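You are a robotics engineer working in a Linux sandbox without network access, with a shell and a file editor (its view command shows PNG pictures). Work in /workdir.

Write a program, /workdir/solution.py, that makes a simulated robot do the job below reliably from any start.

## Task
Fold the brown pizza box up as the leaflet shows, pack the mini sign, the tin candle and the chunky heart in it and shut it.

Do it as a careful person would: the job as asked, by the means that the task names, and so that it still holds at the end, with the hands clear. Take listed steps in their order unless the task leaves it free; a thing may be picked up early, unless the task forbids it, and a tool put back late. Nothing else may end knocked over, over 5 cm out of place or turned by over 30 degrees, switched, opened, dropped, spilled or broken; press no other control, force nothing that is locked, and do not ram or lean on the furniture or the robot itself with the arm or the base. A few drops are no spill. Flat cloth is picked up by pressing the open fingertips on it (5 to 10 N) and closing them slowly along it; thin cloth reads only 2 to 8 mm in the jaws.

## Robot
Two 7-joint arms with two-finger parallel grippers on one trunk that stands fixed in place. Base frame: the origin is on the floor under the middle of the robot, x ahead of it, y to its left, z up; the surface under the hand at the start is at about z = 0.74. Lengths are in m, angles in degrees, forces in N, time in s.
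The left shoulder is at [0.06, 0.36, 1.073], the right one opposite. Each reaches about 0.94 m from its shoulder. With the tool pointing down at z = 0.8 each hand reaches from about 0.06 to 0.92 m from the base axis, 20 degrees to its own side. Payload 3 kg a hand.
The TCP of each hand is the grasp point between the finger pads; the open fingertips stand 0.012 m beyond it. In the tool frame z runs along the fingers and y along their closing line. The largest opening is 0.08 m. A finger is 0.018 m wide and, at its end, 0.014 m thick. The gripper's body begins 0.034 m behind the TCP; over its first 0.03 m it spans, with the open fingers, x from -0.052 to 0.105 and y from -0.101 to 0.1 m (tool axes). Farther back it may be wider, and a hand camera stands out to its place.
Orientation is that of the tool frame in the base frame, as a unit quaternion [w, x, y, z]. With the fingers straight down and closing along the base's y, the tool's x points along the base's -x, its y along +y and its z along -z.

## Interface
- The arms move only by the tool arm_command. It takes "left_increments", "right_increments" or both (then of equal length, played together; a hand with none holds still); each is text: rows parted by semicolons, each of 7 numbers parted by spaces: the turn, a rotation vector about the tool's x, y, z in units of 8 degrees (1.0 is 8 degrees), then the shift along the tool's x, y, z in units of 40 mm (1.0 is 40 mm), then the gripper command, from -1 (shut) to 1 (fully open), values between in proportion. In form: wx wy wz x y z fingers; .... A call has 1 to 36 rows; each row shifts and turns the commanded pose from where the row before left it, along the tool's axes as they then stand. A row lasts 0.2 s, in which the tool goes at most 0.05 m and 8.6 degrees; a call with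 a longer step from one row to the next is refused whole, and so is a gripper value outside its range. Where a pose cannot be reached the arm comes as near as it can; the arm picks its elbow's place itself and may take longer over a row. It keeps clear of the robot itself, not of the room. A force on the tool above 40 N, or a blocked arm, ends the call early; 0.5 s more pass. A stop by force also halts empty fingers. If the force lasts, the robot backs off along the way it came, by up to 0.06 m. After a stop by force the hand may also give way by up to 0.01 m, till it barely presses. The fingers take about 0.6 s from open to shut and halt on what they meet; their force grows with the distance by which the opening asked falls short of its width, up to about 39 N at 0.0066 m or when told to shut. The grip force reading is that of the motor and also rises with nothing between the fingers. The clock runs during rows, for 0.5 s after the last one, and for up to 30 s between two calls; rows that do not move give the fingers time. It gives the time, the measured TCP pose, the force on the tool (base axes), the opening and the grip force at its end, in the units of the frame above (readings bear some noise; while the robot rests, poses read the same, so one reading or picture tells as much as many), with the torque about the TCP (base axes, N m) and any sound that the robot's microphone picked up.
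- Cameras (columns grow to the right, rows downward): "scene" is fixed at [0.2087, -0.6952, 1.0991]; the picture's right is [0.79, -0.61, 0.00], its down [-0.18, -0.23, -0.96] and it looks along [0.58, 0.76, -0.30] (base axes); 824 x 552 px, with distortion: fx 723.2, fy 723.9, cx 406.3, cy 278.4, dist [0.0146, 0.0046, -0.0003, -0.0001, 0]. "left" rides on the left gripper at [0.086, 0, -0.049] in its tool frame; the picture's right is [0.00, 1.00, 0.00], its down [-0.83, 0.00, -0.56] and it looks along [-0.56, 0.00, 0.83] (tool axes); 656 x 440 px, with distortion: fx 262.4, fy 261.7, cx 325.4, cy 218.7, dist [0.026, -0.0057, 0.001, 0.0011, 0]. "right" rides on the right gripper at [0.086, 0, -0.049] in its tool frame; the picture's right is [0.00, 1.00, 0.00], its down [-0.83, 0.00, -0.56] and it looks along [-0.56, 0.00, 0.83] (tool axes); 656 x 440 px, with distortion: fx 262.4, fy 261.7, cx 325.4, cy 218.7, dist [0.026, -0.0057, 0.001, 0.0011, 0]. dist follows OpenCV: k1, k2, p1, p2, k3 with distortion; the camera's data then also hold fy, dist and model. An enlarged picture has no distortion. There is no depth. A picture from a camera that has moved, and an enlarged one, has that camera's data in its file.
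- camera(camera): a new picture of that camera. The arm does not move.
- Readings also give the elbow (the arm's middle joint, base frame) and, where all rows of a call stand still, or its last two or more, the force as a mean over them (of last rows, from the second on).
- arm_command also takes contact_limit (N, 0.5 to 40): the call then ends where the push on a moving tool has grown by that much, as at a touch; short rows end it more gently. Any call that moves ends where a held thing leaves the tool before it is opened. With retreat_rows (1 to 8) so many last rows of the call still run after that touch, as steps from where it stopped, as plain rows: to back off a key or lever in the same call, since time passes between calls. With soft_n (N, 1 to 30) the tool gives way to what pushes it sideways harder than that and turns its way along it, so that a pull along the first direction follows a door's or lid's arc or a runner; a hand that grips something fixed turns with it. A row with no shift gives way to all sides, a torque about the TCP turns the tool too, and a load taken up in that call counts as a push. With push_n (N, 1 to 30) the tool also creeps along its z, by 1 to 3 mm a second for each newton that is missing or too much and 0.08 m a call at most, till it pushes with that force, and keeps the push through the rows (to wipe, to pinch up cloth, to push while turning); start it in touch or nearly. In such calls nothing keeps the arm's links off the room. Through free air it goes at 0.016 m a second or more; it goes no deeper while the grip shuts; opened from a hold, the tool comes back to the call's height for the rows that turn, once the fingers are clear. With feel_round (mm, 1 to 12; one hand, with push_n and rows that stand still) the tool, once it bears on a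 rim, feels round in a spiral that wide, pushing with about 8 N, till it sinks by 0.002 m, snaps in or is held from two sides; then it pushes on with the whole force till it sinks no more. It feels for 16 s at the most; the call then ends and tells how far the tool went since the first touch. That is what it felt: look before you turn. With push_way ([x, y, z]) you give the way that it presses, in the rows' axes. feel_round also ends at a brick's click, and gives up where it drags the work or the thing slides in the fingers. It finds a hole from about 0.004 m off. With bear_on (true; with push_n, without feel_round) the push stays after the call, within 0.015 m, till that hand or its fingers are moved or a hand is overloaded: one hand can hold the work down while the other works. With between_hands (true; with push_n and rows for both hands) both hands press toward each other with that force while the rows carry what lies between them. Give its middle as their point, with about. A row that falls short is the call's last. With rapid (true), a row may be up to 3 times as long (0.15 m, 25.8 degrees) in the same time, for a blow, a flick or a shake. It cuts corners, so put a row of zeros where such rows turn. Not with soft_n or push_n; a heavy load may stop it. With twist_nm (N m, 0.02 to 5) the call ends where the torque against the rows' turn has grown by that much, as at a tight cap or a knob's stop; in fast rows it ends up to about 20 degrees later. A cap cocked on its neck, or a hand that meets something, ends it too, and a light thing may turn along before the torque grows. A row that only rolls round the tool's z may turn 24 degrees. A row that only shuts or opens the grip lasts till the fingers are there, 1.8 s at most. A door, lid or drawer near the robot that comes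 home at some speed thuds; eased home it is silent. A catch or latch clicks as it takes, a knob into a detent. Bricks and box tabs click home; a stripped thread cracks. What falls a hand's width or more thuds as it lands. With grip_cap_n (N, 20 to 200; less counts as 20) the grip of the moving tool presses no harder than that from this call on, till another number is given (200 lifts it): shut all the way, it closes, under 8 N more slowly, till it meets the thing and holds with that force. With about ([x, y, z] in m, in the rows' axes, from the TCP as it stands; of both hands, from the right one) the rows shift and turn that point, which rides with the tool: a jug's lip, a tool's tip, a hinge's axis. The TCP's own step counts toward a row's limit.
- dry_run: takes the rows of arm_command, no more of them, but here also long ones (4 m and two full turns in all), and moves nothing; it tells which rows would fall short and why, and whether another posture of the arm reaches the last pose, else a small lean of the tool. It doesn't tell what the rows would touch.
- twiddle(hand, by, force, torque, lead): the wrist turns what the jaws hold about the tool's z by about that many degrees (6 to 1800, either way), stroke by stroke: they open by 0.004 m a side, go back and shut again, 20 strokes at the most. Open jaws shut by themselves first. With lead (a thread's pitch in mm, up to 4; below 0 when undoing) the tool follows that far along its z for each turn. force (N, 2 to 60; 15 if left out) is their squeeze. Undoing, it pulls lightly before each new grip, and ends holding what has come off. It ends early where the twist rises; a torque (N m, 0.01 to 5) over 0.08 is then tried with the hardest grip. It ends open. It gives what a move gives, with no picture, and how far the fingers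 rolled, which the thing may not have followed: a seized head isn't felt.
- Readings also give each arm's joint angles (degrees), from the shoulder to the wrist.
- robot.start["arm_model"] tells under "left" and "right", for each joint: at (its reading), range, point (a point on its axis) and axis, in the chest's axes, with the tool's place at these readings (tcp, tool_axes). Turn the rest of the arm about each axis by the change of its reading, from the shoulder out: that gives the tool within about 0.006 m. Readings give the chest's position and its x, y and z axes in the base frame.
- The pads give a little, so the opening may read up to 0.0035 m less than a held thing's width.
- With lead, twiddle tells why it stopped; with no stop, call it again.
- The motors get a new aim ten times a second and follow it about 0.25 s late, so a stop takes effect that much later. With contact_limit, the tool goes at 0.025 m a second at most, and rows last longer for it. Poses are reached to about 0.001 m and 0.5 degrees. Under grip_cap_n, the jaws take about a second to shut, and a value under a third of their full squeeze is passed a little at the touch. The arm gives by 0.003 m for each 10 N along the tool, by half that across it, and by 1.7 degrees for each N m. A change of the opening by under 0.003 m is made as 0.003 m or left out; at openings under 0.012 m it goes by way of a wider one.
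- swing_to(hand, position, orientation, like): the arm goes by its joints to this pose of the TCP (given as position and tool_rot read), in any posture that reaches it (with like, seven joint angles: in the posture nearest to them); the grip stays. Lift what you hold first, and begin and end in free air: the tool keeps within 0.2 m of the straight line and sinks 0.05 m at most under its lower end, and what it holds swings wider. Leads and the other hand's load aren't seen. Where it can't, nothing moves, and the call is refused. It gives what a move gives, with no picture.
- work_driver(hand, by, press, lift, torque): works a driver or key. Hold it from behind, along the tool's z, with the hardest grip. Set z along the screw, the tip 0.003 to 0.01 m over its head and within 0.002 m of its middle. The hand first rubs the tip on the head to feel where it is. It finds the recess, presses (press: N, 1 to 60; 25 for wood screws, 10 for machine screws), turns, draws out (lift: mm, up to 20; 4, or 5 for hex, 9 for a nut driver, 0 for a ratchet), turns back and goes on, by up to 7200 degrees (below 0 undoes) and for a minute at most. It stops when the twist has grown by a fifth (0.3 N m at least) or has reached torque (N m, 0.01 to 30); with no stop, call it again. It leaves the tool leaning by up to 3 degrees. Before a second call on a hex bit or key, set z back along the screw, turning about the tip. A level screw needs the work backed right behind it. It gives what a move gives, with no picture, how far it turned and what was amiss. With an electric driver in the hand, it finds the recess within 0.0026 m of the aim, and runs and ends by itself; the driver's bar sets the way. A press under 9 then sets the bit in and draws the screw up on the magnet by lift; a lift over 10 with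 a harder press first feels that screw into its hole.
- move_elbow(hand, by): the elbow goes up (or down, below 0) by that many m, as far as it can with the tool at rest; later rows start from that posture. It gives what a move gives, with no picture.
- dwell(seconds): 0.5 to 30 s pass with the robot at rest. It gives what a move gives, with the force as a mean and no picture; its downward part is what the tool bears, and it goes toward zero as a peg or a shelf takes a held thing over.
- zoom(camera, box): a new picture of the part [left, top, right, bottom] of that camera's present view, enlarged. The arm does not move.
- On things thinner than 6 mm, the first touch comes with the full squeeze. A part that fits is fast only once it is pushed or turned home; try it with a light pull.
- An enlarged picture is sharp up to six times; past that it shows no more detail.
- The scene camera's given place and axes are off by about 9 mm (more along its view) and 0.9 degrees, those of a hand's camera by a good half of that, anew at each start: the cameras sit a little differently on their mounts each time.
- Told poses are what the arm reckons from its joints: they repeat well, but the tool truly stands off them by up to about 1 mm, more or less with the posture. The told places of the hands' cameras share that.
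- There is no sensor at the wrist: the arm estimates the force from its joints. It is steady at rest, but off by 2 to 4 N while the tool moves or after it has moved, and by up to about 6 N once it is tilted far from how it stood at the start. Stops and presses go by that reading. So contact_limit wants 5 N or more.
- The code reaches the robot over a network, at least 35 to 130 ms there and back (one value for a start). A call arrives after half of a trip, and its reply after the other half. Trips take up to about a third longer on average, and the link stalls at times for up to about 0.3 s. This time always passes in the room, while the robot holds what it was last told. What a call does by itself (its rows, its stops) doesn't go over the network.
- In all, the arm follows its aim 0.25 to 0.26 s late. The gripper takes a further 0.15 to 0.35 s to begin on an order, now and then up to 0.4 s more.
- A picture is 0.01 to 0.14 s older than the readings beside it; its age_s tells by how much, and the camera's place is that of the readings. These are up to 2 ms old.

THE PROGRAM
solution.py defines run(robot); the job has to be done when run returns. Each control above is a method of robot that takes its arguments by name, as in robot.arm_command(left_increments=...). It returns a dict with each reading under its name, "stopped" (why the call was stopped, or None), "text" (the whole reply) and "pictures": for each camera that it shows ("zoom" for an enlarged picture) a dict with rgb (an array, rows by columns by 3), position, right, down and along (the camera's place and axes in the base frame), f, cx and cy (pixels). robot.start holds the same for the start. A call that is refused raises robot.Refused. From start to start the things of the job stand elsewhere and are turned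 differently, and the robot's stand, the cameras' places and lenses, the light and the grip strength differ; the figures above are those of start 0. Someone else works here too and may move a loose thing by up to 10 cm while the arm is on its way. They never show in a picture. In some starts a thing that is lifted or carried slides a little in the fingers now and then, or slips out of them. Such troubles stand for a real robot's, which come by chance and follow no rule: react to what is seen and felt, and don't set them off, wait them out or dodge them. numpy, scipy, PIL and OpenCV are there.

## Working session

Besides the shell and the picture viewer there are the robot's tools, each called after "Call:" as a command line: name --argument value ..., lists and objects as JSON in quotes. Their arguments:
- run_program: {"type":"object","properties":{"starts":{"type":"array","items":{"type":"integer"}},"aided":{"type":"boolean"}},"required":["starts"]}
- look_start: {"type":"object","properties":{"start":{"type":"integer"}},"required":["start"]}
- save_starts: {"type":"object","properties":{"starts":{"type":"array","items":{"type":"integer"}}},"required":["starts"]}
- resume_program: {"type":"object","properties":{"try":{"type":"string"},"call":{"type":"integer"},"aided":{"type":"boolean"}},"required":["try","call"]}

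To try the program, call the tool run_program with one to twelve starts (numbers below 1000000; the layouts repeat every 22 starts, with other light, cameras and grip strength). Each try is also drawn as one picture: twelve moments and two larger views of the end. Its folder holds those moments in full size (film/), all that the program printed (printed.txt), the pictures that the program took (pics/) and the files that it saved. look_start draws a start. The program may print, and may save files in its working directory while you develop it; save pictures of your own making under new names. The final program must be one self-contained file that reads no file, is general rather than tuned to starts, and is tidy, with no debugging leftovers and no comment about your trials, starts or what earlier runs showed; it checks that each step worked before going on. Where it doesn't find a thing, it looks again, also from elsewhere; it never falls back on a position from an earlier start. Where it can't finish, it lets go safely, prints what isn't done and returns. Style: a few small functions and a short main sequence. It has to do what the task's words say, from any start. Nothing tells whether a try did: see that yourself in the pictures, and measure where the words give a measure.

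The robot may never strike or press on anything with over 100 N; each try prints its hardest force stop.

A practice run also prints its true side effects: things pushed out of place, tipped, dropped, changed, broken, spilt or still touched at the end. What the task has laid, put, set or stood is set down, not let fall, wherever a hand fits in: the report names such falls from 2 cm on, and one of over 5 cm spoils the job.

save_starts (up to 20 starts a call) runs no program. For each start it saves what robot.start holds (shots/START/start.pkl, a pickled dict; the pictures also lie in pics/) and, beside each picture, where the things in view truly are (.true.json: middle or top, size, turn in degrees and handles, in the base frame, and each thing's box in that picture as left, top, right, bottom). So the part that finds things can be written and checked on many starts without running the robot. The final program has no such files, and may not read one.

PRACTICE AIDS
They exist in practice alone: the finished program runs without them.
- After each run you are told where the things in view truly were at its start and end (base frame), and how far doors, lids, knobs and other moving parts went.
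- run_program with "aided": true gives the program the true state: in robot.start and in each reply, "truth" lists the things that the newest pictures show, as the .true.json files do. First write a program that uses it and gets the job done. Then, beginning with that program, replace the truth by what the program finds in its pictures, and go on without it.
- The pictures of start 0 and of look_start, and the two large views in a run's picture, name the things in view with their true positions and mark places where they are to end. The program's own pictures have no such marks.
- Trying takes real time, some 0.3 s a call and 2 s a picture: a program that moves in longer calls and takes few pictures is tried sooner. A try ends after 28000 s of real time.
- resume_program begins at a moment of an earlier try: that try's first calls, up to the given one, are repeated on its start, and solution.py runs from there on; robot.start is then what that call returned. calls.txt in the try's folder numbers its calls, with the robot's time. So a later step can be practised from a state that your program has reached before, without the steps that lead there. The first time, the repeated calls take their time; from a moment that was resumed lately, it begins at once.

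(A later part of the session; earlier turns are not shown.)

Call:
resume_program --try "165_start114" --call 76

```text
start 114: the program ran to its end; ended at 177 s after 0 calls; force stops 0; side effects: shipper is still touched; shipper left side is still touched; picture: runs/168_start114/film.png
truly, at the start (base frame, m): brown pizza box middle [0.723, -0.142, 0.741], turned -175.0 degrees; mini sign middle [0.576, -0.48, 0.751], turned -153.0 degrees; brown pizza box inside top [0.723, -0.144, 0.743], turned -175.0 degrees; tin candle middle [0.553, -0.352, 0.756], turned 82.0 degrees; chunky heart middle [0.829, 0.226, 0.75], turned -1.0 degrees; brown pizza box inner wall middle [0.709, 0.027, 0.741], turned to 0.0 degrees (shut 90.0, open 0.0); brown pizza box wall top middle [0.711, 0.0, 0.741], turned to -0.0 degrees (shut 90.0, open 0.0); brown pizza box front wall middle [0.713, -0.027, 0.741], turned to -0.0 degrees (shut 90.0, open 0.0); brown pizza box right front ear middle [0.603, -0.034, 0.741], turned to -0.0 degrees (shut 90.0, open 0.0); brown pizza box left front ear middle [0.823, -0.016, 0.741], turned to -0.0 degrees (shut 90.0, open 0.0); brown pizza box right back ear middle [0.622, -0.266, 0.741], turned to 0.0 degrees (shut 90.0, open 0.0); brown pizza box right lid wing middle [0.641, -0.379, 0.741], turned to 0.0 degrees (shut 90.0, open 0.0); brown pizza box right side middle [0.613, -0.151, 0.741], turned to 0.0 degrees (shut 90.0, open 0.0); brown pizza box left side middle [0.833, -0.133, 0.741], turned to 0.0 degrees (shut 90.0, open 0.0); brown pizza box back wall middle [0.732, -0.258, 0.741], turned to -0.0 degrees (shut 90.0, open 0.0); brown pizza box lid middle [0.741, -0.368, 0.741], turned to 0.0 degrees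 (shut 90.0, open 0.0)
truly, at the end (base frame, m): brown pizza box middle [0.597, 0.101, 0.741], turned -178.0 degrees; mini sign middle [0.576, -0.48, 0.751], turned -153.0 degrees; brown pizza box inside top [0.597, 0.1, 0.743], turned -178.0 degrees; tin candle middle [0.537, -0.361, 0.756], turned 82.0 degrees; chunky heart middle [0.829, 0.226, 0.75], turned -1.0 degrees; brown pizza box right back ear middle [0.49, -0.017, 0.742], turned to 0.2 degrees (shut 90.0, open 0.0); brown pizza box right side middle [0.486, 0.098, 0.742], turned to 0.3 degrees (shut 90.0, open 0.0); brown pizza box front wall middle [0.594, 0.217, 0.741], turned to 0.0 degrees (shut 90.0, open 0.0); brown pizza box left side middle [0.685, 0.104, 0.766], turned to 87.0 degrees (shut 90.0, open 0.0); brown pizza box wall top middle [0.593, 0.245, 0.742], turned to -0.0 degrees (shut 90.0, open 0.0); brown pizza box left front ear middle [0.7, 0.216, 0.765], turned to -37.6 degrees (shut 90.0, open 0.0); brown pizza box inner wall middle [0.593, 0.272, 0.742], turned to 0.0 degrees (shut 90.0, open 0.0); brown pizza box back wall middle [0.6, -0.014, 0.741], turned to 0.0 degrees (shut 90.0, open 0.0); brown pizza box right front ear middle [0.483, 0.216, 0.742], turned to 0.0 degrees (shut 90.0, open 0.0); brown pizza box right lid wing middle [0.503, -0.131, 0.742], turned to 0.2 degrees (shut 90.0, open 0.0); brown pizza box left back ear middle [0.704, -0.005, 0.765], turned to -37.6 degrees (shut 90.0, open 0.0)
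truly, parts that move: brown pizza box inner wall turns from 90 (shut) to 0 (open) degrees: 0 at the start, 0 to 0 on the way, 0 at the end; brown pizza box wall top turns from 90 (shut) to 0 (open) degrees: -0 at the start, -0 to -0 on the way, -0 at the end; brown pizza box front wall turns from 90 (shut) to 0 (open) degrees: -0 at the start, -0 to -0 on the way, 0 at the end; brown pizza box right front ear turns from 90 (shut) to 0 (open) degrees: -0 at the start, -0 to -0 on the way, 0 at the end; brown pizza box left front ear turns from 90 (shut) to 0 (open) degrees: -0 at the start, -37.6 to -0 on the way, -37.6 at the end; brown pizza box right back ear turns from 90 (shut) to 0 (open) degrees: 0 at the start, 0 to 0.2 on the way, 0.2 at the end; brown pizza box right lid wing turns from 90 (shut) to 0 (open) degrees: 0 at the start, 0 to 0.2 on the way, 0.2 at the end; brown pizza box right side turns from 90 (shut) to 0 (open) degrees: 0 at the start, 0 to 0.3 on the way, 0.3 at the end
None time: 177.0
left_position: [0.6164, 0.1566, 0.7554]
left_tool_rot: [0.001, 0.699, 0.715, 0.0]
left_wrist_force: [-2.1, 1.3, 28.0]
left_still pressing with: 28
left_torque: [0.23, 0.49, 0.29]
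left_width: 0.0797
left_finger_force: 0.0
left_joint angles: [-26.5, 54.1, 46.7, 110.9, -59.3, 43.1, -32.4]
left_elbow: [0.3459, 0.4353, 1.212]
right_position: [0.4905, 0.0377, 0.7543]
right_tool_rot: [-0.215, 0.715, -0.665, 0.029]
right_wrist_force: [-1.7, 0.8, 0.7]
right_torque: [-0.21, -0.03, 0.3]
right_width: 0.08
right_finger_force: 0.0
right_joint angles: [22.0, 41.5, 12.1, 115.1, -101.3, 3.9, 35.7]
right_elbow: [0.3041, -0.243, 1.256]
right joints allow a turn about the tool's z of: [90.0, -320.0]
chest position: [-0.0006, 0.0002, 1.073]
chest axes: [[1.0, 0.0, 0.0007], [0.0, 1.0, 0.0], [-0.0007, 0.0, 1.0]]
```

```bash
cd /workdir && sh dev/build && cmp solution.py dev/final_165.py && echo restored
```

```text
restored
```

```bash
cd /workdir && cat > solution.py <<'EOF'
def run(robot):
    print(robot.start['stopped'], robot.start['text'][:900])
EOF
```

```text
(no output)
```

Call:
resume_program --try "165_start114" --call 78

```text
start 114: the program ran to its end; ended at 179 s after 0 calls; force stops 1, the hardest at 40 N; side effects: shipper is still touched; picture: runs/169_start114/film.png
truly, at the start (base frame, m): brown pizza box middle [0.723, -0.142, 0.741], turned -175.0 degrees; mini sign middle [0.576, -0.48, 0.751], turned -153.0 degrees; brown pizza box inside top [0.723, -0.144, 0.743], turned -175.0 degrees; tin candle middle [0.553, -0.352, 0.756], turned 82.0 degrees; chunky heart middle [0.829, 0.226, 0.75], turned -1.0 degrees; brown pizza box inner wall middle [0.709, 0.027, 0.741], turned to 0.0 degrees (shut 90.0, open 0.0); brown pizza box wall top middle [0.711, 0.0, 0.741], turned to -0.0 degrees (shut 90.0, open 0.0); brown pizza box front wall middle [0.713, -0.027, 0.741], turned to -0.0 degrees (shut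 90.0, open 0.0); brown pizza box right front ear middle [0.603, -0.034, 0.741], turned to -0.0 degrees (shut 90.0, open 0.0); brown pizza box left front ear middle [0.823, -0.016, 0.741], turned to -0.0 degrees (shut 90.0, open 0.0); brown pizza box right back ear middle [0.622, -0.266, 0.741], turned to 0.0 degrees (shut 90.0, open 0.0); brown pizza box right lid wing middle [0.641, -0.379, 0.741], turned to 0.0 degrees (shut 90.0, open 0.0); brown pizza box right side middle [0.613, -0.151, 0.741], turned to 0.0 degrees (shut 90.0, open 0.0); brown pizza box left side middle [0.833, -0.133, 0.741], turned to 0.0 degrees (shut 90.0, open 0.0); brown pizza box back wall middle [0.732, -0.258, 0.741], turned to -0.0 degrees (shut 90.0, open 0.0); brown pizza box lid middle [0.741, -0.368, 0.741], turned to 0.0 degrees (shut 90.0, open 0.0)
truly, at the end (base frame, m): brown pizza box middle [0.598, 0.101, 0.742], turned -178.0 degrees; mini sign middle [0.576, -0.48, 0.751], turned -153.0 degrees; brown pizza box inside top [0.598, 0.1, 0.743], turned -178.0 degrees; tin candle middle [0.537, -0.361, 0.756], turned 82.0 degrees; chunky heart middle [0.829, 0.226, 0.75], turned -1.0 degrees; brown pizza box right back ear middle [0.491, -0.017, 0.742], turned to 0.2 degrees (shut 90.0, open 0.0); brown pizza box right side middle [0.488, 0.098, 0.741], turned to -0.2 degrees (shut 90.0, open 0.0); brown pizza box front wall middle [0.595, 0.217, 0.742], turned to 0.0 degrees (shut 90.0, open 0.0); brown pizza box left side middle [0.686, 0.104, 0.766], turned to 86.9 degrees (shut 90.0, open 0.0); brown pizza box wall top middle [0.594, 0.245, 0.742], turned to -0.0 degrees (shut 90.0, open 0.0); brown pizza box left front ear middle [0.7, 0.216, 0.765], turned to -37.6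 degrees (shut 90.0, open 0.0); brown pizza box inner wall middle [0.593, 0.272, 0.742], turned to 0.0 degrees (shut 90.0, open 0.0); brown pizza box back wall middle [0.602, -0.014, 0.742], turned to -0.0 degrees (shut 90.0, open 0.0); brown pizza box right front ear middle [0.484, 0.216, 0.741], turned to 0.0 degrees (shut 90.0, open 0.0); brown pizza box right lid wing middle [0.504, -0.131, 0.742], turned to 0.2 degrees (shut 90.0, open 0.0); brown pizza box left back ear middle [0.706, -0.005, 0.765], turned to -37.6 degrees (shut 90.0, open 0.0)
truly, parts that move: brown pizza box inner wall turns from 90 (shut) to 0 (open) degrees: 0 at the start, 0 to 0 on the way, 0 at the end; brown pizza box wall top turns from 90 (shut) to 0 (open) degrees: -0 at the start, -0 to -0 on the way, -0 at the end; brown pizza box front wall turns from 90 (shut) to 0 (open) degrees: -0 at the start, -0 to -0 on the way, 0 at the end; brown pizza box right front ear turns from 90 (shut) to 0 (open) degrees: -0 at the start, -0 to -0 on the way, 0 at the end; brown pizza box left front ear turns from 90 (shut) to 0 (open) degrees: -0 at the start, -37.6 to -0 on the way, -37.6 at the end; brown pizza box right back ear turns from 90 (shut) to 0 (open) degrees: 0 at the start, 0 to 0.2 on the way, 0.2 at the end; brown pizza box right lid wing turns from 90 (shut) to 0 (open) degrees: 0 at the start, 0 to 0.2 on the way, 0.2 at the end; brown pizza box right side turns from 90 (shut) to 0 (open) degrees: 0 at the start, -0.2 to 0.3 on the way, -0.2 at the end
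None time: 179.2
left_position: [0.6166, 0.1567, 0.7556]
left_tool_rot: [0.0, 0.699, 0.715, 0.0]
left_wrist_force: [0.8, 0.7, 0.1]
left_torque: [0.14, 0.3, 0.25]
left_width: 0.0797
left_finger_force: 0.0
left_joint angles: [-26.4, 53.9, 46.7, 110.9, -59.1, 43.2, -32.5]
left_elbow: [0.3449, 0.4353, 1.213]
right_position: [0.478, 0.037, 0.7552]
right_tool_rot: [-0.214, 0.715, -0.665, 0.03]
right_wrist_force: [0.7, 0.7, 1.0]
right_torque: [-0.1, 0.23, 0.07]
right_width: 0.08
right_finger_force: 0.0
right_joint angles: [22.1, 40.5, 12.9, 116.6, -104.6, 4.6, 39.6]
right_elbow: [0.3001, -0.243, 1.261]
right joints allow a turn about the tool's z of: [110.0, -320.0]
chest position: [0.0001, 0.0, 1.0731]
chest axes: [[1.0, 0.0, 0.0], [0.0, 1.0, 0.0], [0.0, 0.0, 1.0]]
stops so far: 1, the hardest at 40 N
```

```bash
cd /workdir && sh dev/build && cmp solution.py dev/final_165.py && echo restored; sed -n 84,100p runs/165_start114/calls.txt
```

```text
restored
84 190.1 s arm_command
85 191.4 s swing_to
86 194.8 s arm_command
87 197.5 s arm_command
88 198.9 s arm_command
89 202.8 s arm_command
90 203.8 s arm_command
91 211.7 s arm_command
92 214.2 s arm_command
93 215.3 s arm_command
94 217.5 s arm_command
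95 219.3 s arm_command
96 222.7 s arm_command
97 222.8 s camera
98 223.0 s camera
99 227.1 s arm_command
100 228.3 s swing_to
```

```bash
cd /workdir && cat > solution.py <<'EOF'
def run(robot):
    print(robot.start['stopped'], robot.start['text'][:1200])
EOF
```

```text
(no output)
```

Call:
resume_program --try "165_start114" --call 77

```text
start 114: the program ran to its end; ended at 178 s after 0 calls; force stops 1, the hardest at 40 N; side effects: shipper is still touched; picture: runs/170_start114/film.png
truly, at the start (base frame, m): brown pizza box middle [0.723, -0.142, 0.741], turned -175.0 degrees; mini sign middle [0.576, -0.48, 0.751], turned -153.0 degrees; brown pizza box inside top [0.723, -0.144, 0.743], turned -175.0 degrees; tin candle middle [0.553, -0.352, 0.756], turned 82.0 degrees; chunky heart middle [0.829, 0.226, 0.75], turned -1.0 degrees; brown pizza box inner wall middle [0.709, 0.027, 0.741], turned to 0.0 degrees (shut 90.0, open 0.0); brown pizza box wall top middle [0.711, 0.0, 0.741], turned to -0.0 degrees (shut 90.0, open 0.0); brown pizza box front wall middle [0.713, -0.027, 0.741], turned to -0.0 degrees (shut 90.0, open 0.0); brown pizza box right front ear middle [0.603, -0.034, 0.741], turned to -0.0 degrees (shut 90.0, open 0.0); brown pizza box left front ear middle [0.823, -0.016, 0.741], turned to -0.0 degrees (shut 90.0, open 0.0); brown pizza box right back ear middle [0.622, -0.266, 0.741], turned to 0.0 degrees (shut 90.0, open 0.0); brown pizza box right lid wing middle [0.641, -0.379, 0.741], turned to 0.0 degrees (shut 90.0, open 0.0); brown pizza box right side middle [0.613, -0.151, 0.741], turned to 0.0 degrees (shut 90.0, open 0.0); brown pizza box left side middle [0.833, -0.133, 0.741], turned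 to 0.0 degrees (shut 90.0, open 0.0); brown pizza box back wall middle [0.732, -0.258, 0.741], turned to -0.0 degrees (shut 90.0, open 0.0); brown pizza box lid middle [0.741, -0.368, 0.741], turned to 0.0 degrees (shut 90.0, open 0.0)
truly, at the end (base frame, m): brown pizza box middle [0.598, 0.102, 0.742], turned -178.0 degrees; mini sign middle [0.576, -0.48, 0.751], turned -153.0 degrees; brown pizza box inside top [0.598, 0.1, 0.743], turned -178.0 degrees; tin candle middle [0.537, -0.361, 0.756], turned 82.0 degrees; chunky heart middle [0.829, 0.226, 0.75], turned -1.0 degrees; brown pizza box right back ear middle [0.491, -0.017, 0.742], turned to 0.2 degrees (shut 90.0, open 0.0); brown pizza box right side middle [0.487, 0.098, 0.741], turned to -0.2 degrees (shut 90.0, open 0.0); brown pizza box front wall middle [0.594, 0.217, 0.742], turned to 0.0 degrees (shut 90.0, open 0.0); brown pizza box left side middle [0.686, 0.104, 0.766], turned to 86.9 degrees (shut 90.0, open 0.0); brown pizza box wall top middle [0.594, 0.245, 0.742], turned to -0.0 degrees (shut 90.0, open 0.0); brown pizza box left front ear middle [0.7, 0.216, 0.765], turned to -37.6 degrees (shut 90.0, open 0.0); brown pizza box back wall middle [0.602, -0.014, 0.742], turned to -0.0 degrees (shut 90.0, open 0.0); brown pizza box inner wall middle [0.593, 0.272, 0.742], turned to 0.0 degrees (shut 90.0, open 0.0); brown pizza box right front ear middle [0.484, 0.216, 0.741], turned to 0.0 degrees (shut 90.0, open 0.0); brown pizza box right lid wing middle [0.504, -0.131, 0.742], turned to 0.2 degrees (shut 90.0, open 0.0); brown pizza box left back ear middle [0.706, -0.005, 0.765], turned to -37.6 degrees (shut 90.0, open 0.0)
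truly, parts that move: brown pizza box inner wall turns from 90 (shut) to 0 (open) degrees: 0 at the start, 0 to 0 on the way, 0 at the end; brown pizza box wall top turns from 90 (shut) to 0 (open) degrees: -0 at the start, -0 to -0 on the way, -0 at the end; brown pizza box front wall turns from 90 (shut) to 0 (open) degrees: -0 at the start, -0 to -0 on the way, 0 at the end; brown pizza box right front ear turns from 90 (shut) to 0 (open) degrees: -0 at the start, -0 to -0 on the way, 0 at the end; brown pizza box left front ear turns from 90 (shut) to 0 (open) degrees: -0 at the start, -37.6 to -0 on the way, -37.6 at the end; brown pizza box right back ear turns from 90 (shut) to 0 (open) degrees: 0 at the start, 0 to 0.2 on the way, 0.2 at the end; brown pizza box right lid wing turns from 90 (shut) to 0 (open) degrees: 0 at the start, 0 to 0.2 on the way, 0.2 at the end; brown pizza box right side turns from 90 (shut) to 0 (open) degrees: 0 at the start, -0.2 to 0.3 on the way, -0.2 at the end
stopped in row 2 (left hand): the force on the tool passed its limit at 40 N (the readings are from after the stop); the commanded pose is now the measured one time: 178.2
left_position: [0.6166, 0.1568, 0.7556]
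left_tool_rot: [0.0, 0.698, 0.716, 0.0]
left_wrist_force: [0.2, 0.8, 2.9]
left_torque: [0.14, 0.51, 0.21]
left_width: 0.0797
left_finger_force: 0.5
left_joint angles: [-26.4, 53.9, 46.7, 111.0, -59.1, 43.2, -32.4]
left_elbow: [0.3449, 0.4353, 1.213]
right_position: [0.5029, 0.0376, 0.7546]
right_tool_rot: [-0.214, 0.715, -0.665, 0.029]
right_wrist_force: [0.2, 1.6, 2.8]
right_torque: [-0.35, 0.18, 0.25]
right_width: 0.08
right_finger_force: 0.0
right_joint angles: [21.9, 42.1, 11.4, 114.2, -97.0, 3.2, 30.9]
right_elbow: [0.3061, -0.244, 1.253]
right joints allow a turn about the tool's z of: [90.0, -320.0]
chest position: [0.0003, 0.0001, 1.0731]
chest axes: [[1.0, 0.0, -0.0001], [0.0, 1.0, -0.0001], [0.0001, 0.0001, 1.0]]
stops so far: 1, the hardest at 40 N
stopped in row 2 (left hand): the force on the tool passed its limit at 40 N (the readings are from after the stop); the commanded pose is now the measured one
```

```bash
cd /workdir && sh dev/build && cmp solution.py dev/final_165.py && echo restored; ls shots | tr '\n' ' '; ls runs/170_start114 runs/170_start114/film
```

```text
restored
0 1 10 11 12 13 14 15 16 17 18 19 2 20 21 22 23 3 4 5 6 7 8 9 runs/170_start114:
calls.txt
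film
film.png
printed.txt
solution.py

runs/170_start114/film:
00_172s.png
01_172s.png
02_172s.png
03_172s.png
04_172s.png
05_172s.png
06_178s.png
07_178s.png
08_178s.png
09_178s.png
10_178s.png
11_178s.png
```

```bash
cd /workdir && sed -n 150,185p runs/165_start110/calls.txt | tr '\n' ';'; wc -l runs/165_start110/calls.txt; cat > solution.py <<'EOF'
def run(robot):
    print(robot.start['stopped'], [l for l in robot.start['text'].splitlines() if 'stop' in l or 'force' in l or 'position' in l])
EOF
```

```text
150 341.9 s arm_command;151 347.3 s arm_command;152 351.6 s arm_command;153 356.8 s arm_command;154 360.3 s arm_command;155 361.7 s arm_command;156 363.0 s arm_command;157 365.2 s arm_command;158 367.6 s arm_command;159 369.1 s arm_command;160 370.8 s arm_command;161 372.6 s arm_command;162 374.6 s arm_command;163 376.3 s arm_command;164 378.1 s arm_command;165 379.8 s arm_command;166 381.6 s arm_command;167 384.7 s arm_command;168 386.4 s arm_command;169 387.4 s arm_command;170 391.5 s arm_command;171 391.5 s camera;172 391.6 s camera;173 396.1 s arm_command;174 397.5 s swing_to;175 398.4 s swing_to;176 401.3 s arm_command;177 404.5 s arm_command;178 405.9 s arm_command;179 409.6 s arm_command;180 415.5 s arm_command;181 416.6 s arm_command;182 418.9 s arm_command;183 424.9 s arm_command;184 425.8 s arm_command;185 427.2 s arm_command;425 runs/165_start110/calls.txt
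```

Call:
resume_program --try "165_start110" --call 160

```text
start 110: the program ran to its end; ended at 371 s after 0 calls; force stops 0; side effects: shipper front is still touched; shipper inner is still touched; picture: runs/171_start110/film.png
truly, at the start (base frame, m): brown pizza box middle [0.717, 0.069, 0.741], turned 166.0 degrees; mini sign middle [0.622, -0.329, 0.751], turned 2.0 degrees; brown pizza box inside top [0.717, 0.068, 0.743], turned 166.0 degrees; tin candle middle [0.753, -0.321, 0.756], turned -12.0 degrees; chunky heart middle [0.87, 0.33, 0.75], turned -91.0 degrees; brown pizza box right front ear middle [0.639, 0.211, 0.741], turned to -0.0 degrees (shut 90.0, open 0.0); brown pizza box right side middle [0.61, 0.097, 0.741], turned to 0.0 degrees (shut 90.0, open 0.0); brown pizza box front wall middle [0.746, 0.182, 0.741], turned to -0.0 degrees (shut 90.0, open 0.0); brown pizza box right back ear middle [0.582, -0.015, 0.741], turned to 0.0 degrees (shut 90.0, open 0.0); brown pizza box wall top middle [0.753, 0.208, 0.741], turned to -0.0 degrees (shut 90.0, open 0.0); brown pizza box inner wall middle [0.76, 0.234, 0.741], turned to 0.0 degrees (shut 90.0, open 0.0); brown pizza box lid flap middle [0.635, -0.252, 0.741], turned to 0.0 degrees (shut 90.0, open 0.0); brown pizza box right lid wing middle [0.563, -0.128, 0.741], turned to 0.0 degrees (shut 90.0, open 0.0); brown pizza box back wall middle [0.688, -0.043, 0.741], turned to -0.0 degrees (shut 90.0, open 0.0); brown pizza box lid middle [0.661, -0.15, 0.741], turned to 0.0 degrees (shut 90.0, open 0.0); brown pizza box left front ear middle [0.853, 0.156, 0.741], turned to -0.0 degrees (shut 90.0, open 0.0)
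truly, at the end (base frame, m): brown pizza box middle [0.644, 0.094, 0.742], turned -178.0 degrees; mini sign middle [0.624, -0.36, 0.751], turned 2.0 degrees; brown pizza box inside top [0.644, 0.092, 0.743], turned -178.0 degrees; tin candle middle [0.753, -0.321, 0.756], turned -12.0 degrees; chunky heart middle [0.906, 0.294, 0.75], turned -89.0 degrees; brown pizza box front wall middle [0.641, 0.185, 0.766], turned to 90.5 degrees (shut 90.0, open 0.0); brown pizza box inner wall middle [0.642, 0.179, 0.769], turned to 119.8 degrees (shut 90.0, open 0.0); brown pizza box wall top middle [0.642, 0.182, 0.791], turned to 59.3 degrees (shut 90.0, open 0.0); brown pizza box left front ear middle [0.7, 0.184, 0.767], turned to 90.0 degrees (shut 90.0, open 0.0); brown pizza box right front ear middle [0.583, 0.18, 0.767], turned to 90.0 degrees (shut 90.0, open 0.0); brown pizza box lid middle [0.651, -0.133, 0.742], turned to 0.1 degrees (shut 90.0, open 0.0); brown pizza box left side middle [0.732, 0.096, 0.766], turned to 87.9 degrees (shut 90.0, open 0.0); brown pizza box right side middle [0.557, 0.091, 0.766], turned to 87.9 degrees (shut 90.0, open 0.0); brown pizza box right lid wing middle [0.551, -0.139, 0.742], turned to 0.3 degrees (shut 90.0, open 0.0); brown pizza box back wall middle [0.648, -0.022, 0.742], turned to -0.1 degrees (shut 90.0, open 0.0); brown pizza box left lid wing middle [0.752, -0.133, 0.742], turned to 0.2 degrees (shut 90.0, open 0.0)
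truly, parts that move: brown pizza box right front ear turns from 90 (shut) to 0 (open) degrees: -0 at the start, -74.2 to 100.7 on the way, 90 at the end; brown pizza box right side turns from 90 (shut) to 0 (open) degrees: 0 at the start, 0 to 159.7 on the way, 87.9 at the end; brown pizza box front wall turns from 90 (shut) to 0 (open) degrees: -0 at the start, -0.1 to 92.1 on the way, 90.5 at the end; brown pizza box right back ear turns from 90 (shut) to 0 (open) degrees: 0 at the start, -74.2 to 0.3 on the way, -36.2 at the end; brown pizza box wall top turns from 90 (shut) to 0 (open) degrees: -0 at the start, -0 to 59.3 on the way, 59.3 at the end; brown pizza box inner wall turns from 90 (shut) to 0 (open) degrees: 0 at the start, 0 to 121.6 on the way, 119.8 at the end; brown pizza box lid flap turns from 90 (shut) to 0 (open) degrees: 0 at the start, 0 to 0.1 on the way, 0.1 at the end; brown pizza box right lid wing turns from 90 (shut) to 0 (open) degrees: 0 at the start, -0.5 to 0.3 on the way, 0.3 at the end
stopped in row 5 (left hand): the force on the tool changed by as much as was asked; the commanded pose now lies on the row's line, as far along as the tool got ['left_position: [0.642, 0.1818, 0.764]', 'left_wrist_force: [-1.8, 0.0, -0.1]', 'left_finger_force: 5.8', 'right_position: [0.6458, -0.1203, 0.8589]', 'right_wrist_force: [0.1, 1.0, 0.4]', 'right_finger_force: 0.1', 'chest position: [0.0001, 0.0001, 1.0731]', "stopped in row 5 (left hand): the force on the tool changed by as much as was asked; the commanded pose now lies on the row's line, as far along as the tool got"]
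```

```bash
cd /workdir && sh dev/build && cmp solution.py dev/final_165.py && echo restored
```

```text
restored
```

```bash
cd /workdir && cat > solution.py <<'EOF'
def run(robot):
    print(robot.start['stopped'], [l for l in robot.start['text'].splitlines() if 'stop' in l or 'force' in l or 'position' in l])
EOF
```

```text
(no output)
```

Call:
resume_program --try "165_start110" --call 167

```text
start 110: the program ran to its end; ended at 385 s after 0 calls; force stops 0; side effects: shipper roll is still touched; picture: runs/172_start110/film.png
truly, at the start (base frame, m): brown pizza box middle [0.717, 0.069, 0.741], turned 166.0 degrees; mini sign middle [0.622, -0.329, 0.751], turned 2.0 degrees; brown pizza box inside top [0.717, 0.068, 0.743], turned 166.0 degrees; tin candle middle [0.753, -0.321, 0.756], turned -12.0 degrees; chunky heart middle [0.87, 0.33, 0.75], turned -91.0 degrees; brown pizza box right front ear middle [0.639, 0.211, 0.741], turned to -0.0 degrees (shut 90.0, open 0.0); brown pizza box right side middle [0.61, 0.097, 0.741], turned to 0.0 degrees (shut 90.0, open 0.0); brown pizza box front wall middle [0.746, 0.182, 0.741], turned to -0.0 degrees (shut 90.0, open 0.0); brown pizza box right back ear middle [0.582, -0.015, 0.741], turned to 0.0 degrees (shut 90.0, open 0.0); brown pizza box wall top middle [0.753, 0.208, 0.741], turned to -0.0 degrees (shut 90.0, open 0.0); brown pizza box inner wall middle [0.76, 0.234, 0.741], turned to 0.0 degrees (shut 90.0, open 0.0); brown pizza box lid flap middle [0.635, -0.252, 0.741], turned to 0.0 degrees (shut 90.0, open 0.0); brown pizza box right lid wing middle [0.563, -0.128, 0.741], turned to 0.0 degrees (shut 90.0, open 0.0); brown pizza box back wall middle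 [0.688, -0.043, 0.741], turned to -0.0 degrees (shut 90.0, open 0.0); brown pizza box lid middle [0.661, -0.15, 0.741], turned to 0.0 degrees (shut 90.0, open 0.0); brown pizza box left front ear middle [0.853, 0.156, 0.741], turned to -0.0 degrees (shut 90.0, open 0.0)
truly, at the end (base frame, m): brown pizza box middle [0.646, 0.092, 0.742], turned -178.0 degrees; mini sign middle [0.624, -0.36, 0.751], turned 2.0 degrees; brown pizza box inside top [0.646, 0.091, 0.743], turned -178.0 degrees; tin candle middle [0.753, -0.321, 0.756], turned -12.0 degrees; chunky heart middle [0.906, 0.294, 0.75], turned -89.0 degrees; brown pizza box inner wall middle [0.643, 0.177, 0.766], turned to 92.3 degrees (shut 90.0, open 0.0); brown pizza box front wall middle [0.643, 0.184, 0.766], turned to 89.4 degrees (shut 90.0, open 0.0); brown pizza box wall top middle [0.643, 0.181, 0.79], turned to 86.9 degrees (shut 90.0, open 0.0); brown pizza box left front ear middle [0.701, 0.183, 0.766], turned to 89.6 degrees (shut 90.0, open 0.0); brown pizza box right front ear middle [0.585, 0.179, 0.766], turned to 89.6 degrees (shut 90.0, open 0.0); brown pizza box lid middle [0.653, -0.134, 0.741], turned to 0.0 degrees (shut 90.0, open 0.0); brown pizza box left side middle [0.733, 0.095, 0.766], turned to 89.1 degrees (shut 90.0, open 0.0); brown pizza box right side middle [0.559, 0.09, 0.766], turned to 89.1 degrees (shut 90.0, open 0.0); brown pizza box right lid wing middle [0.552, -0.14, 0.742], turned to 0.3 degrees (shut 90.0, open 0.0); brown pizza box back wall middle [0.649, -0.023, 0.742], turned to -0.0 degrees (shut 90.0, open 0.0); brown pizza box left lid wing middle [0.754, -0.134, 0.742], turned to 0.2 degrees (shut 90.0, open 0.0)
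truly, parts that move: brown pizza box right front ear turns from 90 (shut) to 0 (open) degrees: -0 at the start, -0 to 90.4 on the way, 89.6 at the end; brown pizza box right side turns from 90 (shut) to 0 (open) degrees: 0 at the start, 0 to 89.1 on the way, 89.1 at the end; brown pizza box front wall turns from 90 (shut) to 0 (open) degrees: -0 at the start, -0 to 90.5 on the way, 89.4 at the end; brown pizza box right back ear turns from 90 (shut) to 0 (open) degrees: 0 at the start, 0 to 0 on the way, 0 at the end; brown pizza box wall top turns from 90 (shut) to 0 (open) degrees: -0 at the start, -0 to 87.9 on the way, 86.9 at the end; brown pizza box inner wall turns from 90 (shut) to 0 (open) degrees: 0 at the start, 0 to 119.8 on the way, 92.3 at the end; brown pizza box lid flap turns from 90 (shut) to 0 (open) degrees: 0 at the start, 0 to 0 on the way, 0 at the end; brown pizza box right lid wing turns from 90 (shut) to 0 (open) degrees: 0 at the start, 0 to 0.3 on the way, 0.3 at the end
None ['left_position: [0.6447, 0.1795, 0.7565]', 'left_wrist_force: [-3.6, 0.9, 4.3]', 'left_mean force: [-3.58, 0.83, 4.19]', 'left_finger_force: 0.1', 'right_position: [0.6459, -0.1202, 0.859]', 'right_wrist_force: [-0.1, 0.6, 0.5]', 'right_mean force: [-0.1, 0.51, 0.49]', 'right_finger_force: 0.1', 'chest position: [0.0, 0.0001, 1.0731]']
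```

```bash
cd /workdir && sh dev/build && cmp solution.py dev/final_165.py && echo restored; awk '{printf "%s:%s ", $1, substr($4,1,3)}' runs/165_start110/calls.txt | fold -w 4000 | head -3
```

```text
restored
1:arm 2:cam 3:cam 4:arm 5:cam 6:cam 7:arm 8:dry 9:arm 10:arm 11:cam 12:arm 13:arm 14:arm 15:dry 16:arm 17:arm 18:arm 19:arm 20:arm 21:arm 22:arm 23:cam 24:arm 25:arm 26:arm 27:arm 28:arm 29:arm 30:arm 31:arm 32:arm 33:cam 34:cam 35:arm 36:swi 37:arm 38:arm 39:arm 40:arm 41:arm 42:arm 43:cam 44:cam 45:arm 46:cam 47:cam 48:arm 49:cam 50:cam 51:arm 52:swi 53:arm 54:arm 55:arm 56:arm 57:arm 58:arm 59:cam 60:cam 61:arm 62:swi 63:swi 64:arm 65:arm 66:arm 67:arm 68:arm 69:arm 70:arm 71:arm 72:arm 73:arm 74:arm 75:arm 76:arm 77:arm 78:arm 79:arm 80:arm 81:arm 82:arm 83:arm 84:cam 85:cam 86:arm 87:swi 88:arm 89:arm 90:arm 91:arm 92:arm 93:arm 94:arm 95:arm 96:arm 97:arm 98:arm 99:cam 100:cam 101:arm 102:swi 103:arm 104:arm 105:arm 106:arm 107:arm 108:arm 109:arm 110:arm 111:arm 112:arm 113:arm 114:arm 115:cam 116:cam 117:arm 118:arm 119:arm 120:arm 121:arm 122:arm 123:arm 124:arm 125:arm 126:arm 127:arm 128:arm 129:arm 130:arm 131:arm 132:arm 133:arm 134:arm 135:arm 136:arm 137:arm 138:arm 139:arm 140:arm 141:arm 142:arm 143:arm 144:cam 145:cam 146:arm 147:arm 148:arm 149:arm 150:arm 151:arm 152:arm 153:arm 154:arm 155:arm 156:arm 157:arm 158:arm 159:arm 160:arm 161:arm 162:arm 163:arm 164:arm 165:arm 166:arm 167:arm 168:arm 169:arm 170:arm 171:cam 172:cam 173:arm 174:swi 175:swi 176:arm 177:arm 178:arm 179:arm 180:arm 181:arm 182:arm 183:arm 184:arm 185:arm 186:arm 187:arm 188:cam 189:cam 190:arm 191:arm 192:arm 193:arm 194:arm 195:arm 196:arm 197:arm 198:arm 199:arm 200:arm 201:arm 202:arm 203:arm 204:arm 205:arm 206:arm 207:arm 208:arm 209:arm 210:arm 211:arm 212:arm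 213:arm 214:arm 215:arm 216:arm 217:arm 218:cam 219:cam 220:arm 221:arm 222:arm 223:arm 224:arm 225:arm 226:arm 227:arm 228:arm 229:arm 230:arm 231:arm 232:cam 233:cam 234:arm 235:arm 236:arm 237:arm 238:arm 239:arm 240:arm 241:arm 242:arm 243:arm 244:arm 245:arm 246:arm 247:arm 248:arm 249:arm 250:arm 251:arm 252:arm 253:arm 254:arm 255:arm 256:cam 257:cam 258:arm 259:arm 260:arm 261:arm 262:arm 263:arm 264:arm 265:arm 266:arm 267:arm 268:arm 269:arm 270:arm 271:cam 272:cam 273:arm 274:swi 275:arm 276:arm 277:arm 278:arm 279:arm 280:arm 281:arm 282:arm 283:arm 284:arm 285:arm 286:cam 287:cam 288:arm 289:swi 290:swi 291:arm 292:arm 293:arm 294:arm 295:arm 296:arm 297:arm 298:arm 299:arm 300:cam 301:cam 302:arm 303:dry 304:arm 305:arm 306:cam 307:arm 308:arm 309:arm 310:arm 311:arm 312:arm 313:arm 314:arm 315:arm 316:arm 317:cam 318:arm 319:cam 320:cam 321:arm 322:dry 323:arm 324:arm 325:cam 326:arm 327:arm 328:arm 329:arm 330:arm 331:arm 332:arm 333:arm 334:arm 335:arm 336:cam 337:arm 338:cam 339:cam 340:arm 341:dry 342:arm 343:arm 344:cam 345:arm 346:arm 347:arm 348:arm 349:arm 350:arm 351:arm 352:cam 353:arm 354:dry 355:arm 356:arm 357:cam 358:arm 359:arm 360:arm 361:arm 362:arm 363:arm 364:arm 365:arm 366:cam 367:cam 368:arm 369:cam 370:cam 371:arm 372:cam 373:cam 374:arm 375:dry 376:arm 377:arm 378:cam 379:arm 380:arm 381:arm 382:arm 383:arm 384:arm 385:arm 386:arm 387:arm 388:arm 389:cam 390:arm 391:cam 392:cam 393:arm 394:swi 395:swi 396:swi 397:arm 398:arm 399:arm 400:arm 401:arm 402:arm 403:arm 404:arm 405:arm 406:cam 407:cam 408:arm 409:swi 410:swi 411:arm 412:arm 413:arm 414:arm 415:arm 416:arm 417:arm 418:arm 419:arm 420:arm 421:arm 422:cam 423:cam 424:arm 425:arm 
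```

```bash
cd /workdir && cat > solution.py <<'EOF'
def run(robot):
    print(robot.start['stopped'], [l for l in robot.start['text'].splitlines() if 'stop' in l or 'force' in l or 'position' in l])
EOF
```

```text
(no output)
```

Call:
resume_program --try "165_start110" --call 299

```text
start 110: the program ran to its end; ended at 702 s after 0 calls; force stops 0; side effects: none; picture: runs/173_start110/film.png
truly, at the start (base frame, m): brown pizza box middle [0.717, 0.069, 0.741], turned 166.0 degrees; mini sign middle [0.622, -0.329, 0.751], turned 2.0 degrees; brown pizza box inside top [0.717, 0.068, 0.743], turned 166.0 degrees; tin candle middle [0.753, -0.321, 0.756], turned -12.0 degrees; chunky heart middle [0.87, 0.33, 0.75], turned -91.0 degrees; brown pizza box right front ear middle [0.639, 0.211, 0.741], turned to -0.0 degrees (shut 90.0, open 0.0); brown pizza box right side middle [0.61, 0.097, 0.741], turned to 0.0 degrees (shut 90.0, open 0.0); brown pizza box front wall middle [0.746, 0.182, 0.741], turned to -0.0 degrees (shut 90.0, open 0.0); brown pizza box right back ear middle [0.582, -0.015, 0.741], turned to 0.0 degrees (shut 90.0, open 0.0); brown pizza box wall top middle [0.753, 0.208, 0.741], turned to -0.0 degrees (shut 90.0, open 0.0); brown pizza box inner wall middle [0.76, 0.234, 0.741], turned to 0.0 degrees (shut 90.0, open 0.0); brown pizza box lid flap middle [0.635, -0.252, 0.741], turned to 0.0 degrees (shut 90.0, open 0.0); brown pizza box right lid wing middle [0.563, -0.128, 0.741], turned to 0.0 degrees (shut 90.0, open 0.0); brown pizza box back wall middle [0.688, -0.043, 0.741], turned to -0.0 degrees (shut 90.0, open 0.0); brown pizza box lid middle [0.661, -0.15, 0.741], turned to 0.0 degrees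 (shut 90.0, open 0.0); brown pizza box left front ear middle [0.853, 0.156, 0.741], turned to -0.0 degrees (shut 90.0, open 0.0)
truly, at the end (base frame, m): brown pizza box middle [0.63, 0.043, 0.741], turned 120.0 degrees; mini sign middle [0.624, -0.36, 0.751], turned 2.0 degrees; brown pizza box inside top [0.629, 0.042, 0.743], turned 120.0 degrees; tin candle middle [0.753, -0.321, 0.756], turned -12.0 degrees; chunky heart middle [0.906, 0.294, 0.75], turned -89.0 degrees; brown pizza box left lid wing middle [0.528, -0.125, 0.851], turned to 54.5 degrees (shut 90.0, open 0.0); brown pizza box wall top middle [0.707, 0.087, 0.79], turned to 82.7 degrees (shut 90.0, open 0.0); brown pizza box right side middle [0.586, 0.118, 0.766], turned to 89.0 degrees (shut 90.0, open 0.0); brown pizza box right front ear middle [0.677, 0.137, 0.766], turned to 89.6 degrees (shut 90.0, open 0.0); brown pizza box right lid wing middle [0.433, 0.036, 0.85], turned to 49.8 degrees (shut 90.0, open 0.0); brown pizza box left side middle [0.674, -0.032, 0.766], turned to 89.0 degrees (shut 90.0, open 0.0); brown pizza box inner wall middle [0.703, 0.085, 0.767], turned to 96.4 degrees (shut 90.0, open 0.0); brown pizza box front wall middle [0.709, 0.089, 0.766], turned to 89.4 degrees (shut 90.0, open 0.0); brown pizza box right back ear middle [0.522, 0.049, 0.766], turned to 86.5 degrees (shut 90.0, open 0.0); brown pizza box left back ear middle [0.583, -0.054, 0.766], turned to 86.2 degrees (shut 90.0, open 0.0); brown pizza box lid flap middle [0.438, -0.069, 0.922], turned to 80.8 degrees (shut 90.0, open 0.0)
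truly, parts that move: brown pizza box right front ear turns from 90 (shut) to 0 (open) degrees: -0 at the start, -0 to 90 on the way, 89.6 at the end; brown pizza box right side turns from 90 (shut) to 0 (open) degrees: 0 at the start, 0 to 89.2 on the way, 89 at the end; brown pizza box front wall turns from 90 (shut) to 0 (open) degrees: -0 at the start, -0 to 90.5 on the way, 89.4 at the end; brown pizza box right back ear turns from 90 (shut) to 0 (open) degrees: 0 at the start, -36.1 to 86.7 on the way, 86.5 at the end; brown pizza box wall top turns from 90 (shut) to 0 (open) degrees: -0 at the start, -0 to 88.4 on the way, 82.7 at the end; brown pizza box inner wall turns from 90 (shut) to 0 (open) degrees: 0 at the start, 0 to 96.6 on the way, 96.4 at the end; brown pizza box lid flap turns from 90 (shut) to 0 (open) degrees: 0 at the start, 0 to 172 on the way, 80.8 at the end; brown pizza box right lid wing turns from 90 (shut) to 0 (open) degrees: 0 at the start, 0 to 94.4 on the way, 49.8 at the end
None ['left_position: [0.6117, 0.114, 0.9919]', 'left_wrist_force: [-2.3, -2.7, 0.4]', 'left_finger_force: 0.0', 'right_position: [0.6887, -0.1177, 0.992]', 'right_wrist_force: [0.7, 0.5, -0.1]', 'right_finger_force: 0.1', 'chest position: [0.0, 0.0, 1.0731]']
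```

```bash
cd /workdir && sh dev/build && cmp solution.py dev/final_165.py && echo restored; awk 'NR>=186 && NR<=300 {printf "%s:%.1f%s ", $1, $2-p, substr($4,1,1)} {p=$2}' runs/165_start110/calls.txt; echo; echo;  awk 'NR>=150 && NR<=290 {printf "%s:%.1f%s ", $1, $2-p, substr($4,1,1)} {p=$2}' runs/165_start111/calls.txt
```

```text
restored
186:1.1a 187:2.2a 188:0.0c 189:0.1c 190:3.3a 191:4.3a 192:3.7a 193:1.3a 194:3.0a 195:0.8a 196:3.9a 197:2.5a 198:1.8a 199:2.2a 200:1.3a 201:1.5a 202:0.7a 203:3.4a 204:3.8a 205:1.7a 206:2.2a 207:0.9a 208:0.8a 209:3.2a 210:3.5a 211:1.8a 212:7.7a 213:2.0a 214:1.0a 215:1.5a 216:1.8a 217:3.7a 218:0.0c 219:0.1c 220:3.1a 221:4.9a 222:3.5a 223:1.4a 224:3.4a 225:1.0a 226:8.7a 227:2.7a 228:0.9a 229:1.6a 230:1.7a 231:3.0a 232:0.1c 233:0.1c 234:3.3a 235:4.2a 236:3.2a 237:1.3a 238:2.8a 239:0.7a 240:3.5a 241:3.9a 242:1.7a 243:2.2a 244:0.9a 245:0.8a 246:3.0a 247:3.5a 248:1.8a 249:7.7a 250:2.0a 251:2.1a 252:1.0a 253:1.5a 254:1.8a 255:3.0a 256:0.0c 257:0.1c 258:4.1a 259:4.7a 260:2.1a 261:1.4a 262:3.7a 263:2.0a 264:6.3a 265:2.7a 266:2.2a 267:1.5a 268:2.2a 269:1.1a 270:3.8a 271:0.1c 272:0.0c 273:4.5a 274:1.0s 275:2.9a 276:4.0a 277:1.4a 278:2.5a 279:1.6a 280:7.7a 281:5.0a 282:1.1a 283:1.0a 284:1.3a 285:3.9a 286:0.1c 287:0.0c 288:6.0a 289:2.3s 290:2.8s 291:4.0a 292:2.1a 293:0.8a 294:7.1a 295:2.0a 296:1.9a 297:1.6a 298:1.0a 299:2.1a 300:0.1c 

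150:1.9a 151:7.7a 152:1.0a 153:1.0a 154:1.5a 155:1.8a 156:3.7a 157:0.1c 158:0.2c 159:5.2a 160:3.8a 161:2.9a 162:1.4a 163:5.0a 164:5.5a 165:4.5a 166:5.2a 167:3.2a 168:1.5a 169:1.4a 170:1.5a 171:2.2a 172:2.5a 173:1.6a 174:2.1a 175:1.4a 176:2.1a 177:1.8a 178:1.8a 179:3.2a 180:1.8a 181:1.0a 182:3.9a 183:0.1c 184:0.2c 185:5.2a 186:1.6s 187:3.6a 188:2.8a 189:1.4a 190:3.7a 191:6.6a 192:1.2a 193:2.5a 194:5.9a 195:1.0a 196:1.5a 197:2.0a 198:2.2a 199:0.1c 200:0.2c 201:3.5a 202:4.3a 203:2.5a 204:1.4a 205:3.1a 206:0.8a 207:2.8a 208:3.2a 209:1.8a 210:2.3a 211:1.2a 212:0.9a 213:0.8a 214:3.3a 215:3.9a 216:1.9a 217:2.2a 218:1.0a 219:1.0a 220:3.1a 221:3.6a 222:1.9a 223:7.8a 224:2.8a 225:1.0a 226:1.7a 227:1.8a 228:3.8a 229:0.1c 230:0.2c 231:3.3a 232:5.0a 233:3.0a 234:1.4a 235:3.7a 236:1.0a 237:8.3a 238:2.1a 239:1.8a 240:1.6a 241:1.8a 242:4.3a 243:0.1c 244:0.2c 245:3.4a 246:4.4a 247:3.1a 248:1.4a 249:2.8a 250:1.6a 251:3.8a 252:2.4a 253:1.8a 254:2.2a 255:1.1a 256:0.8a 257:4.0a 258:2.6a 259:1.8a 260:7.8a 261:2.1a 262:2.2a 263:1.1a 264:1.6a 265:1.9a 266:3.8a 267:0.1c 268:0.2c 269:4.2a 270:4.8a 271:2.2a 272:1.4a 273:3.9a 274:2.0a 275:6.5a 276:2.0a 277:2.1a 278:1.6a 279:2.4a 280:1.3a 281:4.0a 282:0.1c 283:0.2c 284:4.1a 285:1.0s 286:2.8a 287:3.8a 288:1.5a 289:2.8a 290:2.4a 
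```

```bash
cd /workdir && awk 'NR>=300 {printf "%s:%.1f%s ", $1, $2-p, substr($4,1,1)} {p=$2}' runs/165_start110/calls.txt; cat > solution.py <<'EOF'
def run(robot):
    print(robot.start['stopped'], [l for l in robot.start['text'].splitlines() if 'stop' in l or 'force' in l or 'position' in l])
EOF
```

```text
300:0.1c 301:0.1c 302:4.9a 303:0.4d 304:4.1a 305:1.3a 306:0.1c 307:1.5a 308:2.2a 309:1.9a 310:5.6a 311:2.7a 312:3.5a 313:0.8a 314:1.9a 315:1.3a 316:1.3a 317:0.1c 318:4.6a 319:0.1c 320:0.1c 321:4.4a 322:1.1d 323:1.7a 324:2.1a 325:0.1c 326:2.4a 327:2.1a 328:2.0a 329:4.9a 330:2.8a 331:3.9a 332:0.8a 333:1.9a 334:1.4a 335:1.2a 336:0.1c 337:2.8a 338:0.0c 339:0.1c 340:4.4a 341:0.2d 342:1.7a 343:1.8a 344:0.0c 345:1.9a 346:2.1a 347:4.4a 348:0.8a 349:3.3a 350:1.2a 351:1.9a 352:0.1c 353:2.8a 354:0.2d 355:3.5a 356:2.1a 357:0.0c 358:1.8a 359:2.3a 360:4.2a 361:0.7a 362:3.4a 363:1.5a 364:1.0a 365:3.3a 366:0.1c 367:0.1c 368:3.3a 369:0.0c 370:0.1c 371:3.1a 372:0.0c 373:0.1c 374:4.2a 375:0.2d 376:1.9a 377:1.8a 378:0.0c 379:1.8a 380:2.1a 381:2.0a 382:5.9a 383:2.8a 384:2.7a 385:0.7a 386:1.8a 387:1.5a 388:1.2a 389:0.1c 390:3.9a 391:0.0c 392:0.1c 393:4.3a 394:2.8s 395:2.1s 396:1.8s 397:3.8a 398:3.0a 399:7.7a 400:4.0a 401:1.1a 402:1.4a 403:1.1a 404:1.4a 405:2.3a 406:0.1c 407:0.1c 408:5.4a 409:2.3s 410:1.1s 411:3.1a 412:2.2a 413:2.7a 414:2.2a 415:1.5a 416:2.2a 417:2.1a 418:1.4a 419:0.9a 420:1.4a 421:3.8a 422:0.1c 423:0.1c 424:3.1a 425:1.0a 
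```

Call:
resume_program --try "165_start110" --call 390

```text
start 110: the program ran to its end; ended at 868 s after 0 calls; force stops 1, the hardest at 40 N; side effects: none; picture: runs/174_start110/film.png
truly, at the start (base frame, m): brown pizza box middle [0.717, 0.069, 0.741], turned 166.0 degrees; mini sign middle [0.622, -0.329, 0.751], turned 2.0 degrees; brown pizza box inside top [0.717, 0.068, 0.743], turned 166.0 degrees; tin candle middle [0.753, -0.321, 0.756], turned -12.0 degrees; chunky heart middle [0.87, 0.33, 0.75], turned -91.0 degrees; brown pizza box right front ear middle [0.639, 0.211, 0.741], turned to -0.0 degrees (shut 90.0, open 0.0); brown pizza box right side middle [0.61, 0.097, 0.741], turned to 0.0 degrees (shut 90.0, open 0.0); brown pizza box front wall middle [0.746, 0.182, 0.741], turned to -0.0 degrees (shut 90.0, open 0.0); brown pizza box right back ear middle [0.582, -0.015, 0.741], turned to 0.0 degrees (shut 90.0, open 0.0); brown pizza box wall top middle [0.753, 0.208, 0.741], turned to -0.0 degrees (shut 90.0, open 0.0); brown pizza box inner wall middle [0.76, 0.234, 0.741], turned to 0.0 degrees (shut 90.0, open 0.0); brown pizza box lid flap middle [0.635, -0.252, 0.741], turned to 0.0 degrees (shut 90.0, open 0.0); brown pizza box right lid wing middle [0.563, -0.128, 0.741], turned to 0.0 degrees (shut 90.0, open 0.0); brown pizza box back wall middle [0.688, -0.043, 0.741], turned to -0.0 degrees (shut 90.0, open 0.0); brown pizza box lid middle [0.661, -0.15, 0.741], turned to 0.0 degrees (shut 90.0, open 0.0); brown pizza box left front ear middle [0.853, 0.156, 0.741], turned to -0.0 degrees (shut 90.0, open 0.0)
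truly, at the end (base frame, m): brown pizza box middle [0.63, 0.043, 0.741], turned 120.0 degrees; mini sign middle [0.629, 0.075, 0.754], turned 31.0 degrees; brown pizza box inside top [0.629, 0.042, 0.743], turned 120.0 degrees; tin candle middle [0.672, 0.019, 0.759], turned 49.0 degrees; chunky heart middle [0.604, -0.004, 0.753], turned -150.0 degrees; brown pizza box left lid wing middle [0.528, -0.125, 0.851], turned to 54.5 degrees (shut 90.0, open 0.0); brown pizza box wall top middle [0.707, 0.087, 0.79], turned to 82.7 degrees (shut 90.0, open 0.0); brown pizza box right side middle [0.586, 0.118, 0.766], turned to 89.0 degrees (shut 90.0, open 0.0); brown pizza box right front ear middle [0.677, 0.137, 0.766], turned to 89.6 degrees (shut 90.0, open 0.0); brown pizza box right lid wing middle [0.433, 0.036, 0.85], turned to 49.8 degrees (shut 90.0, open 0.0); brown pizza box left side middle [0.674, -0.032, 0.766], turned to 89.0 degrees (shut 90.0, open 0.0); brown pizza box inner wall middle [0.703, 0.085, 0.767], turned to 96.4 degrees (shut 90.0, open 0.0); brown pizza box front wall middle [0.709, 0.089, 0.766], turned to 89.4 degrees (shut 90.0, open 0.0); brown pizza box right back ear middle [0.522, 0.049, 0.766], turned to 86.5 degrees (shut 90.0, open 0.0); brown pizza box left back ear middle [0.583, -0.055, 0.766], turned to 86.2 degrees (shut 90.0, open 0.0); brown pizza box lid flap middle [0.438, -0.069, 0.922], turned to 80.8 degrees (shut 90.0, open 0.0)
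truly, parts that move: brown pizza box right front ear turns from 90 (shut) to 0 (open) degrees: -0 at the start, -0 to 89.6 on the way, 89.6 at the end; brown pizza box right side turns from 90 (shut) to 0 (open) degrees: 0 at the start, 0 to 89 on the way, 89 at the end; brown pizza box front wall turns from 90 (shut) to 0 (open) degrees: -0 at the start, -0 to 89.4 on the way, 89.4 at the end; brown pizza box right back ear turns from 90 (shut) to 0 (open) degrees: 0 at the start, 0 to 86.5 on the way, 86.5 at the end; brown pizza box wall top turns from 90 (shut) to 0 (open) degrees: -0 at the start, -0 to 82.7 on the way, 82.7 at the end; brown pizza box inner wall turns from 90 (shut) to 0 (open) degrees: 0 at the start, 0 to 96.4 on the way, 96.4 at the end; brown pizza box lid flap turns from 90 (shut) to 0 (open) degrees: 0 at the start, 0 to 80.8 on the way, 80.8 at the end; brown pizza box right lid wing turns from 90 (shut) to 0 (open) degrees: 0 at the start, 0 to 49.8 on the way, 49.8 at the end
None ['left_position: [0.6112, 0.1119, 0.9915]', 'left_wrist_force: [-1.1, -1.5, 0.8]', 'left_finger_force: 0.0', 'right_position: [0.6917, -0.119, 0.9913]', 'right_wrist_force: [-0.2, 1.8, -1.1]', 'right_finger_force: 0.1', 'chest position: [0.0002, 0.0, 1.0731]', 'stops so far: 1, the hardest at 40 N']
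```

```bash
cd /workdir && sh dev/build && cmp solution.py dev/final_165.py && echo restored
```

```text
restored
```

```bash
cd /workdir && cat > solution.py <<'EOF'
def run(robot):
    print(robot.start['stopped'], [l for l in robot.start['text'].splitlines() if 'stop' in l or 'force' in l or 'position' in l or 'rot' in l or 'joint a' in l])
EOF
```

```text
(no output)
```

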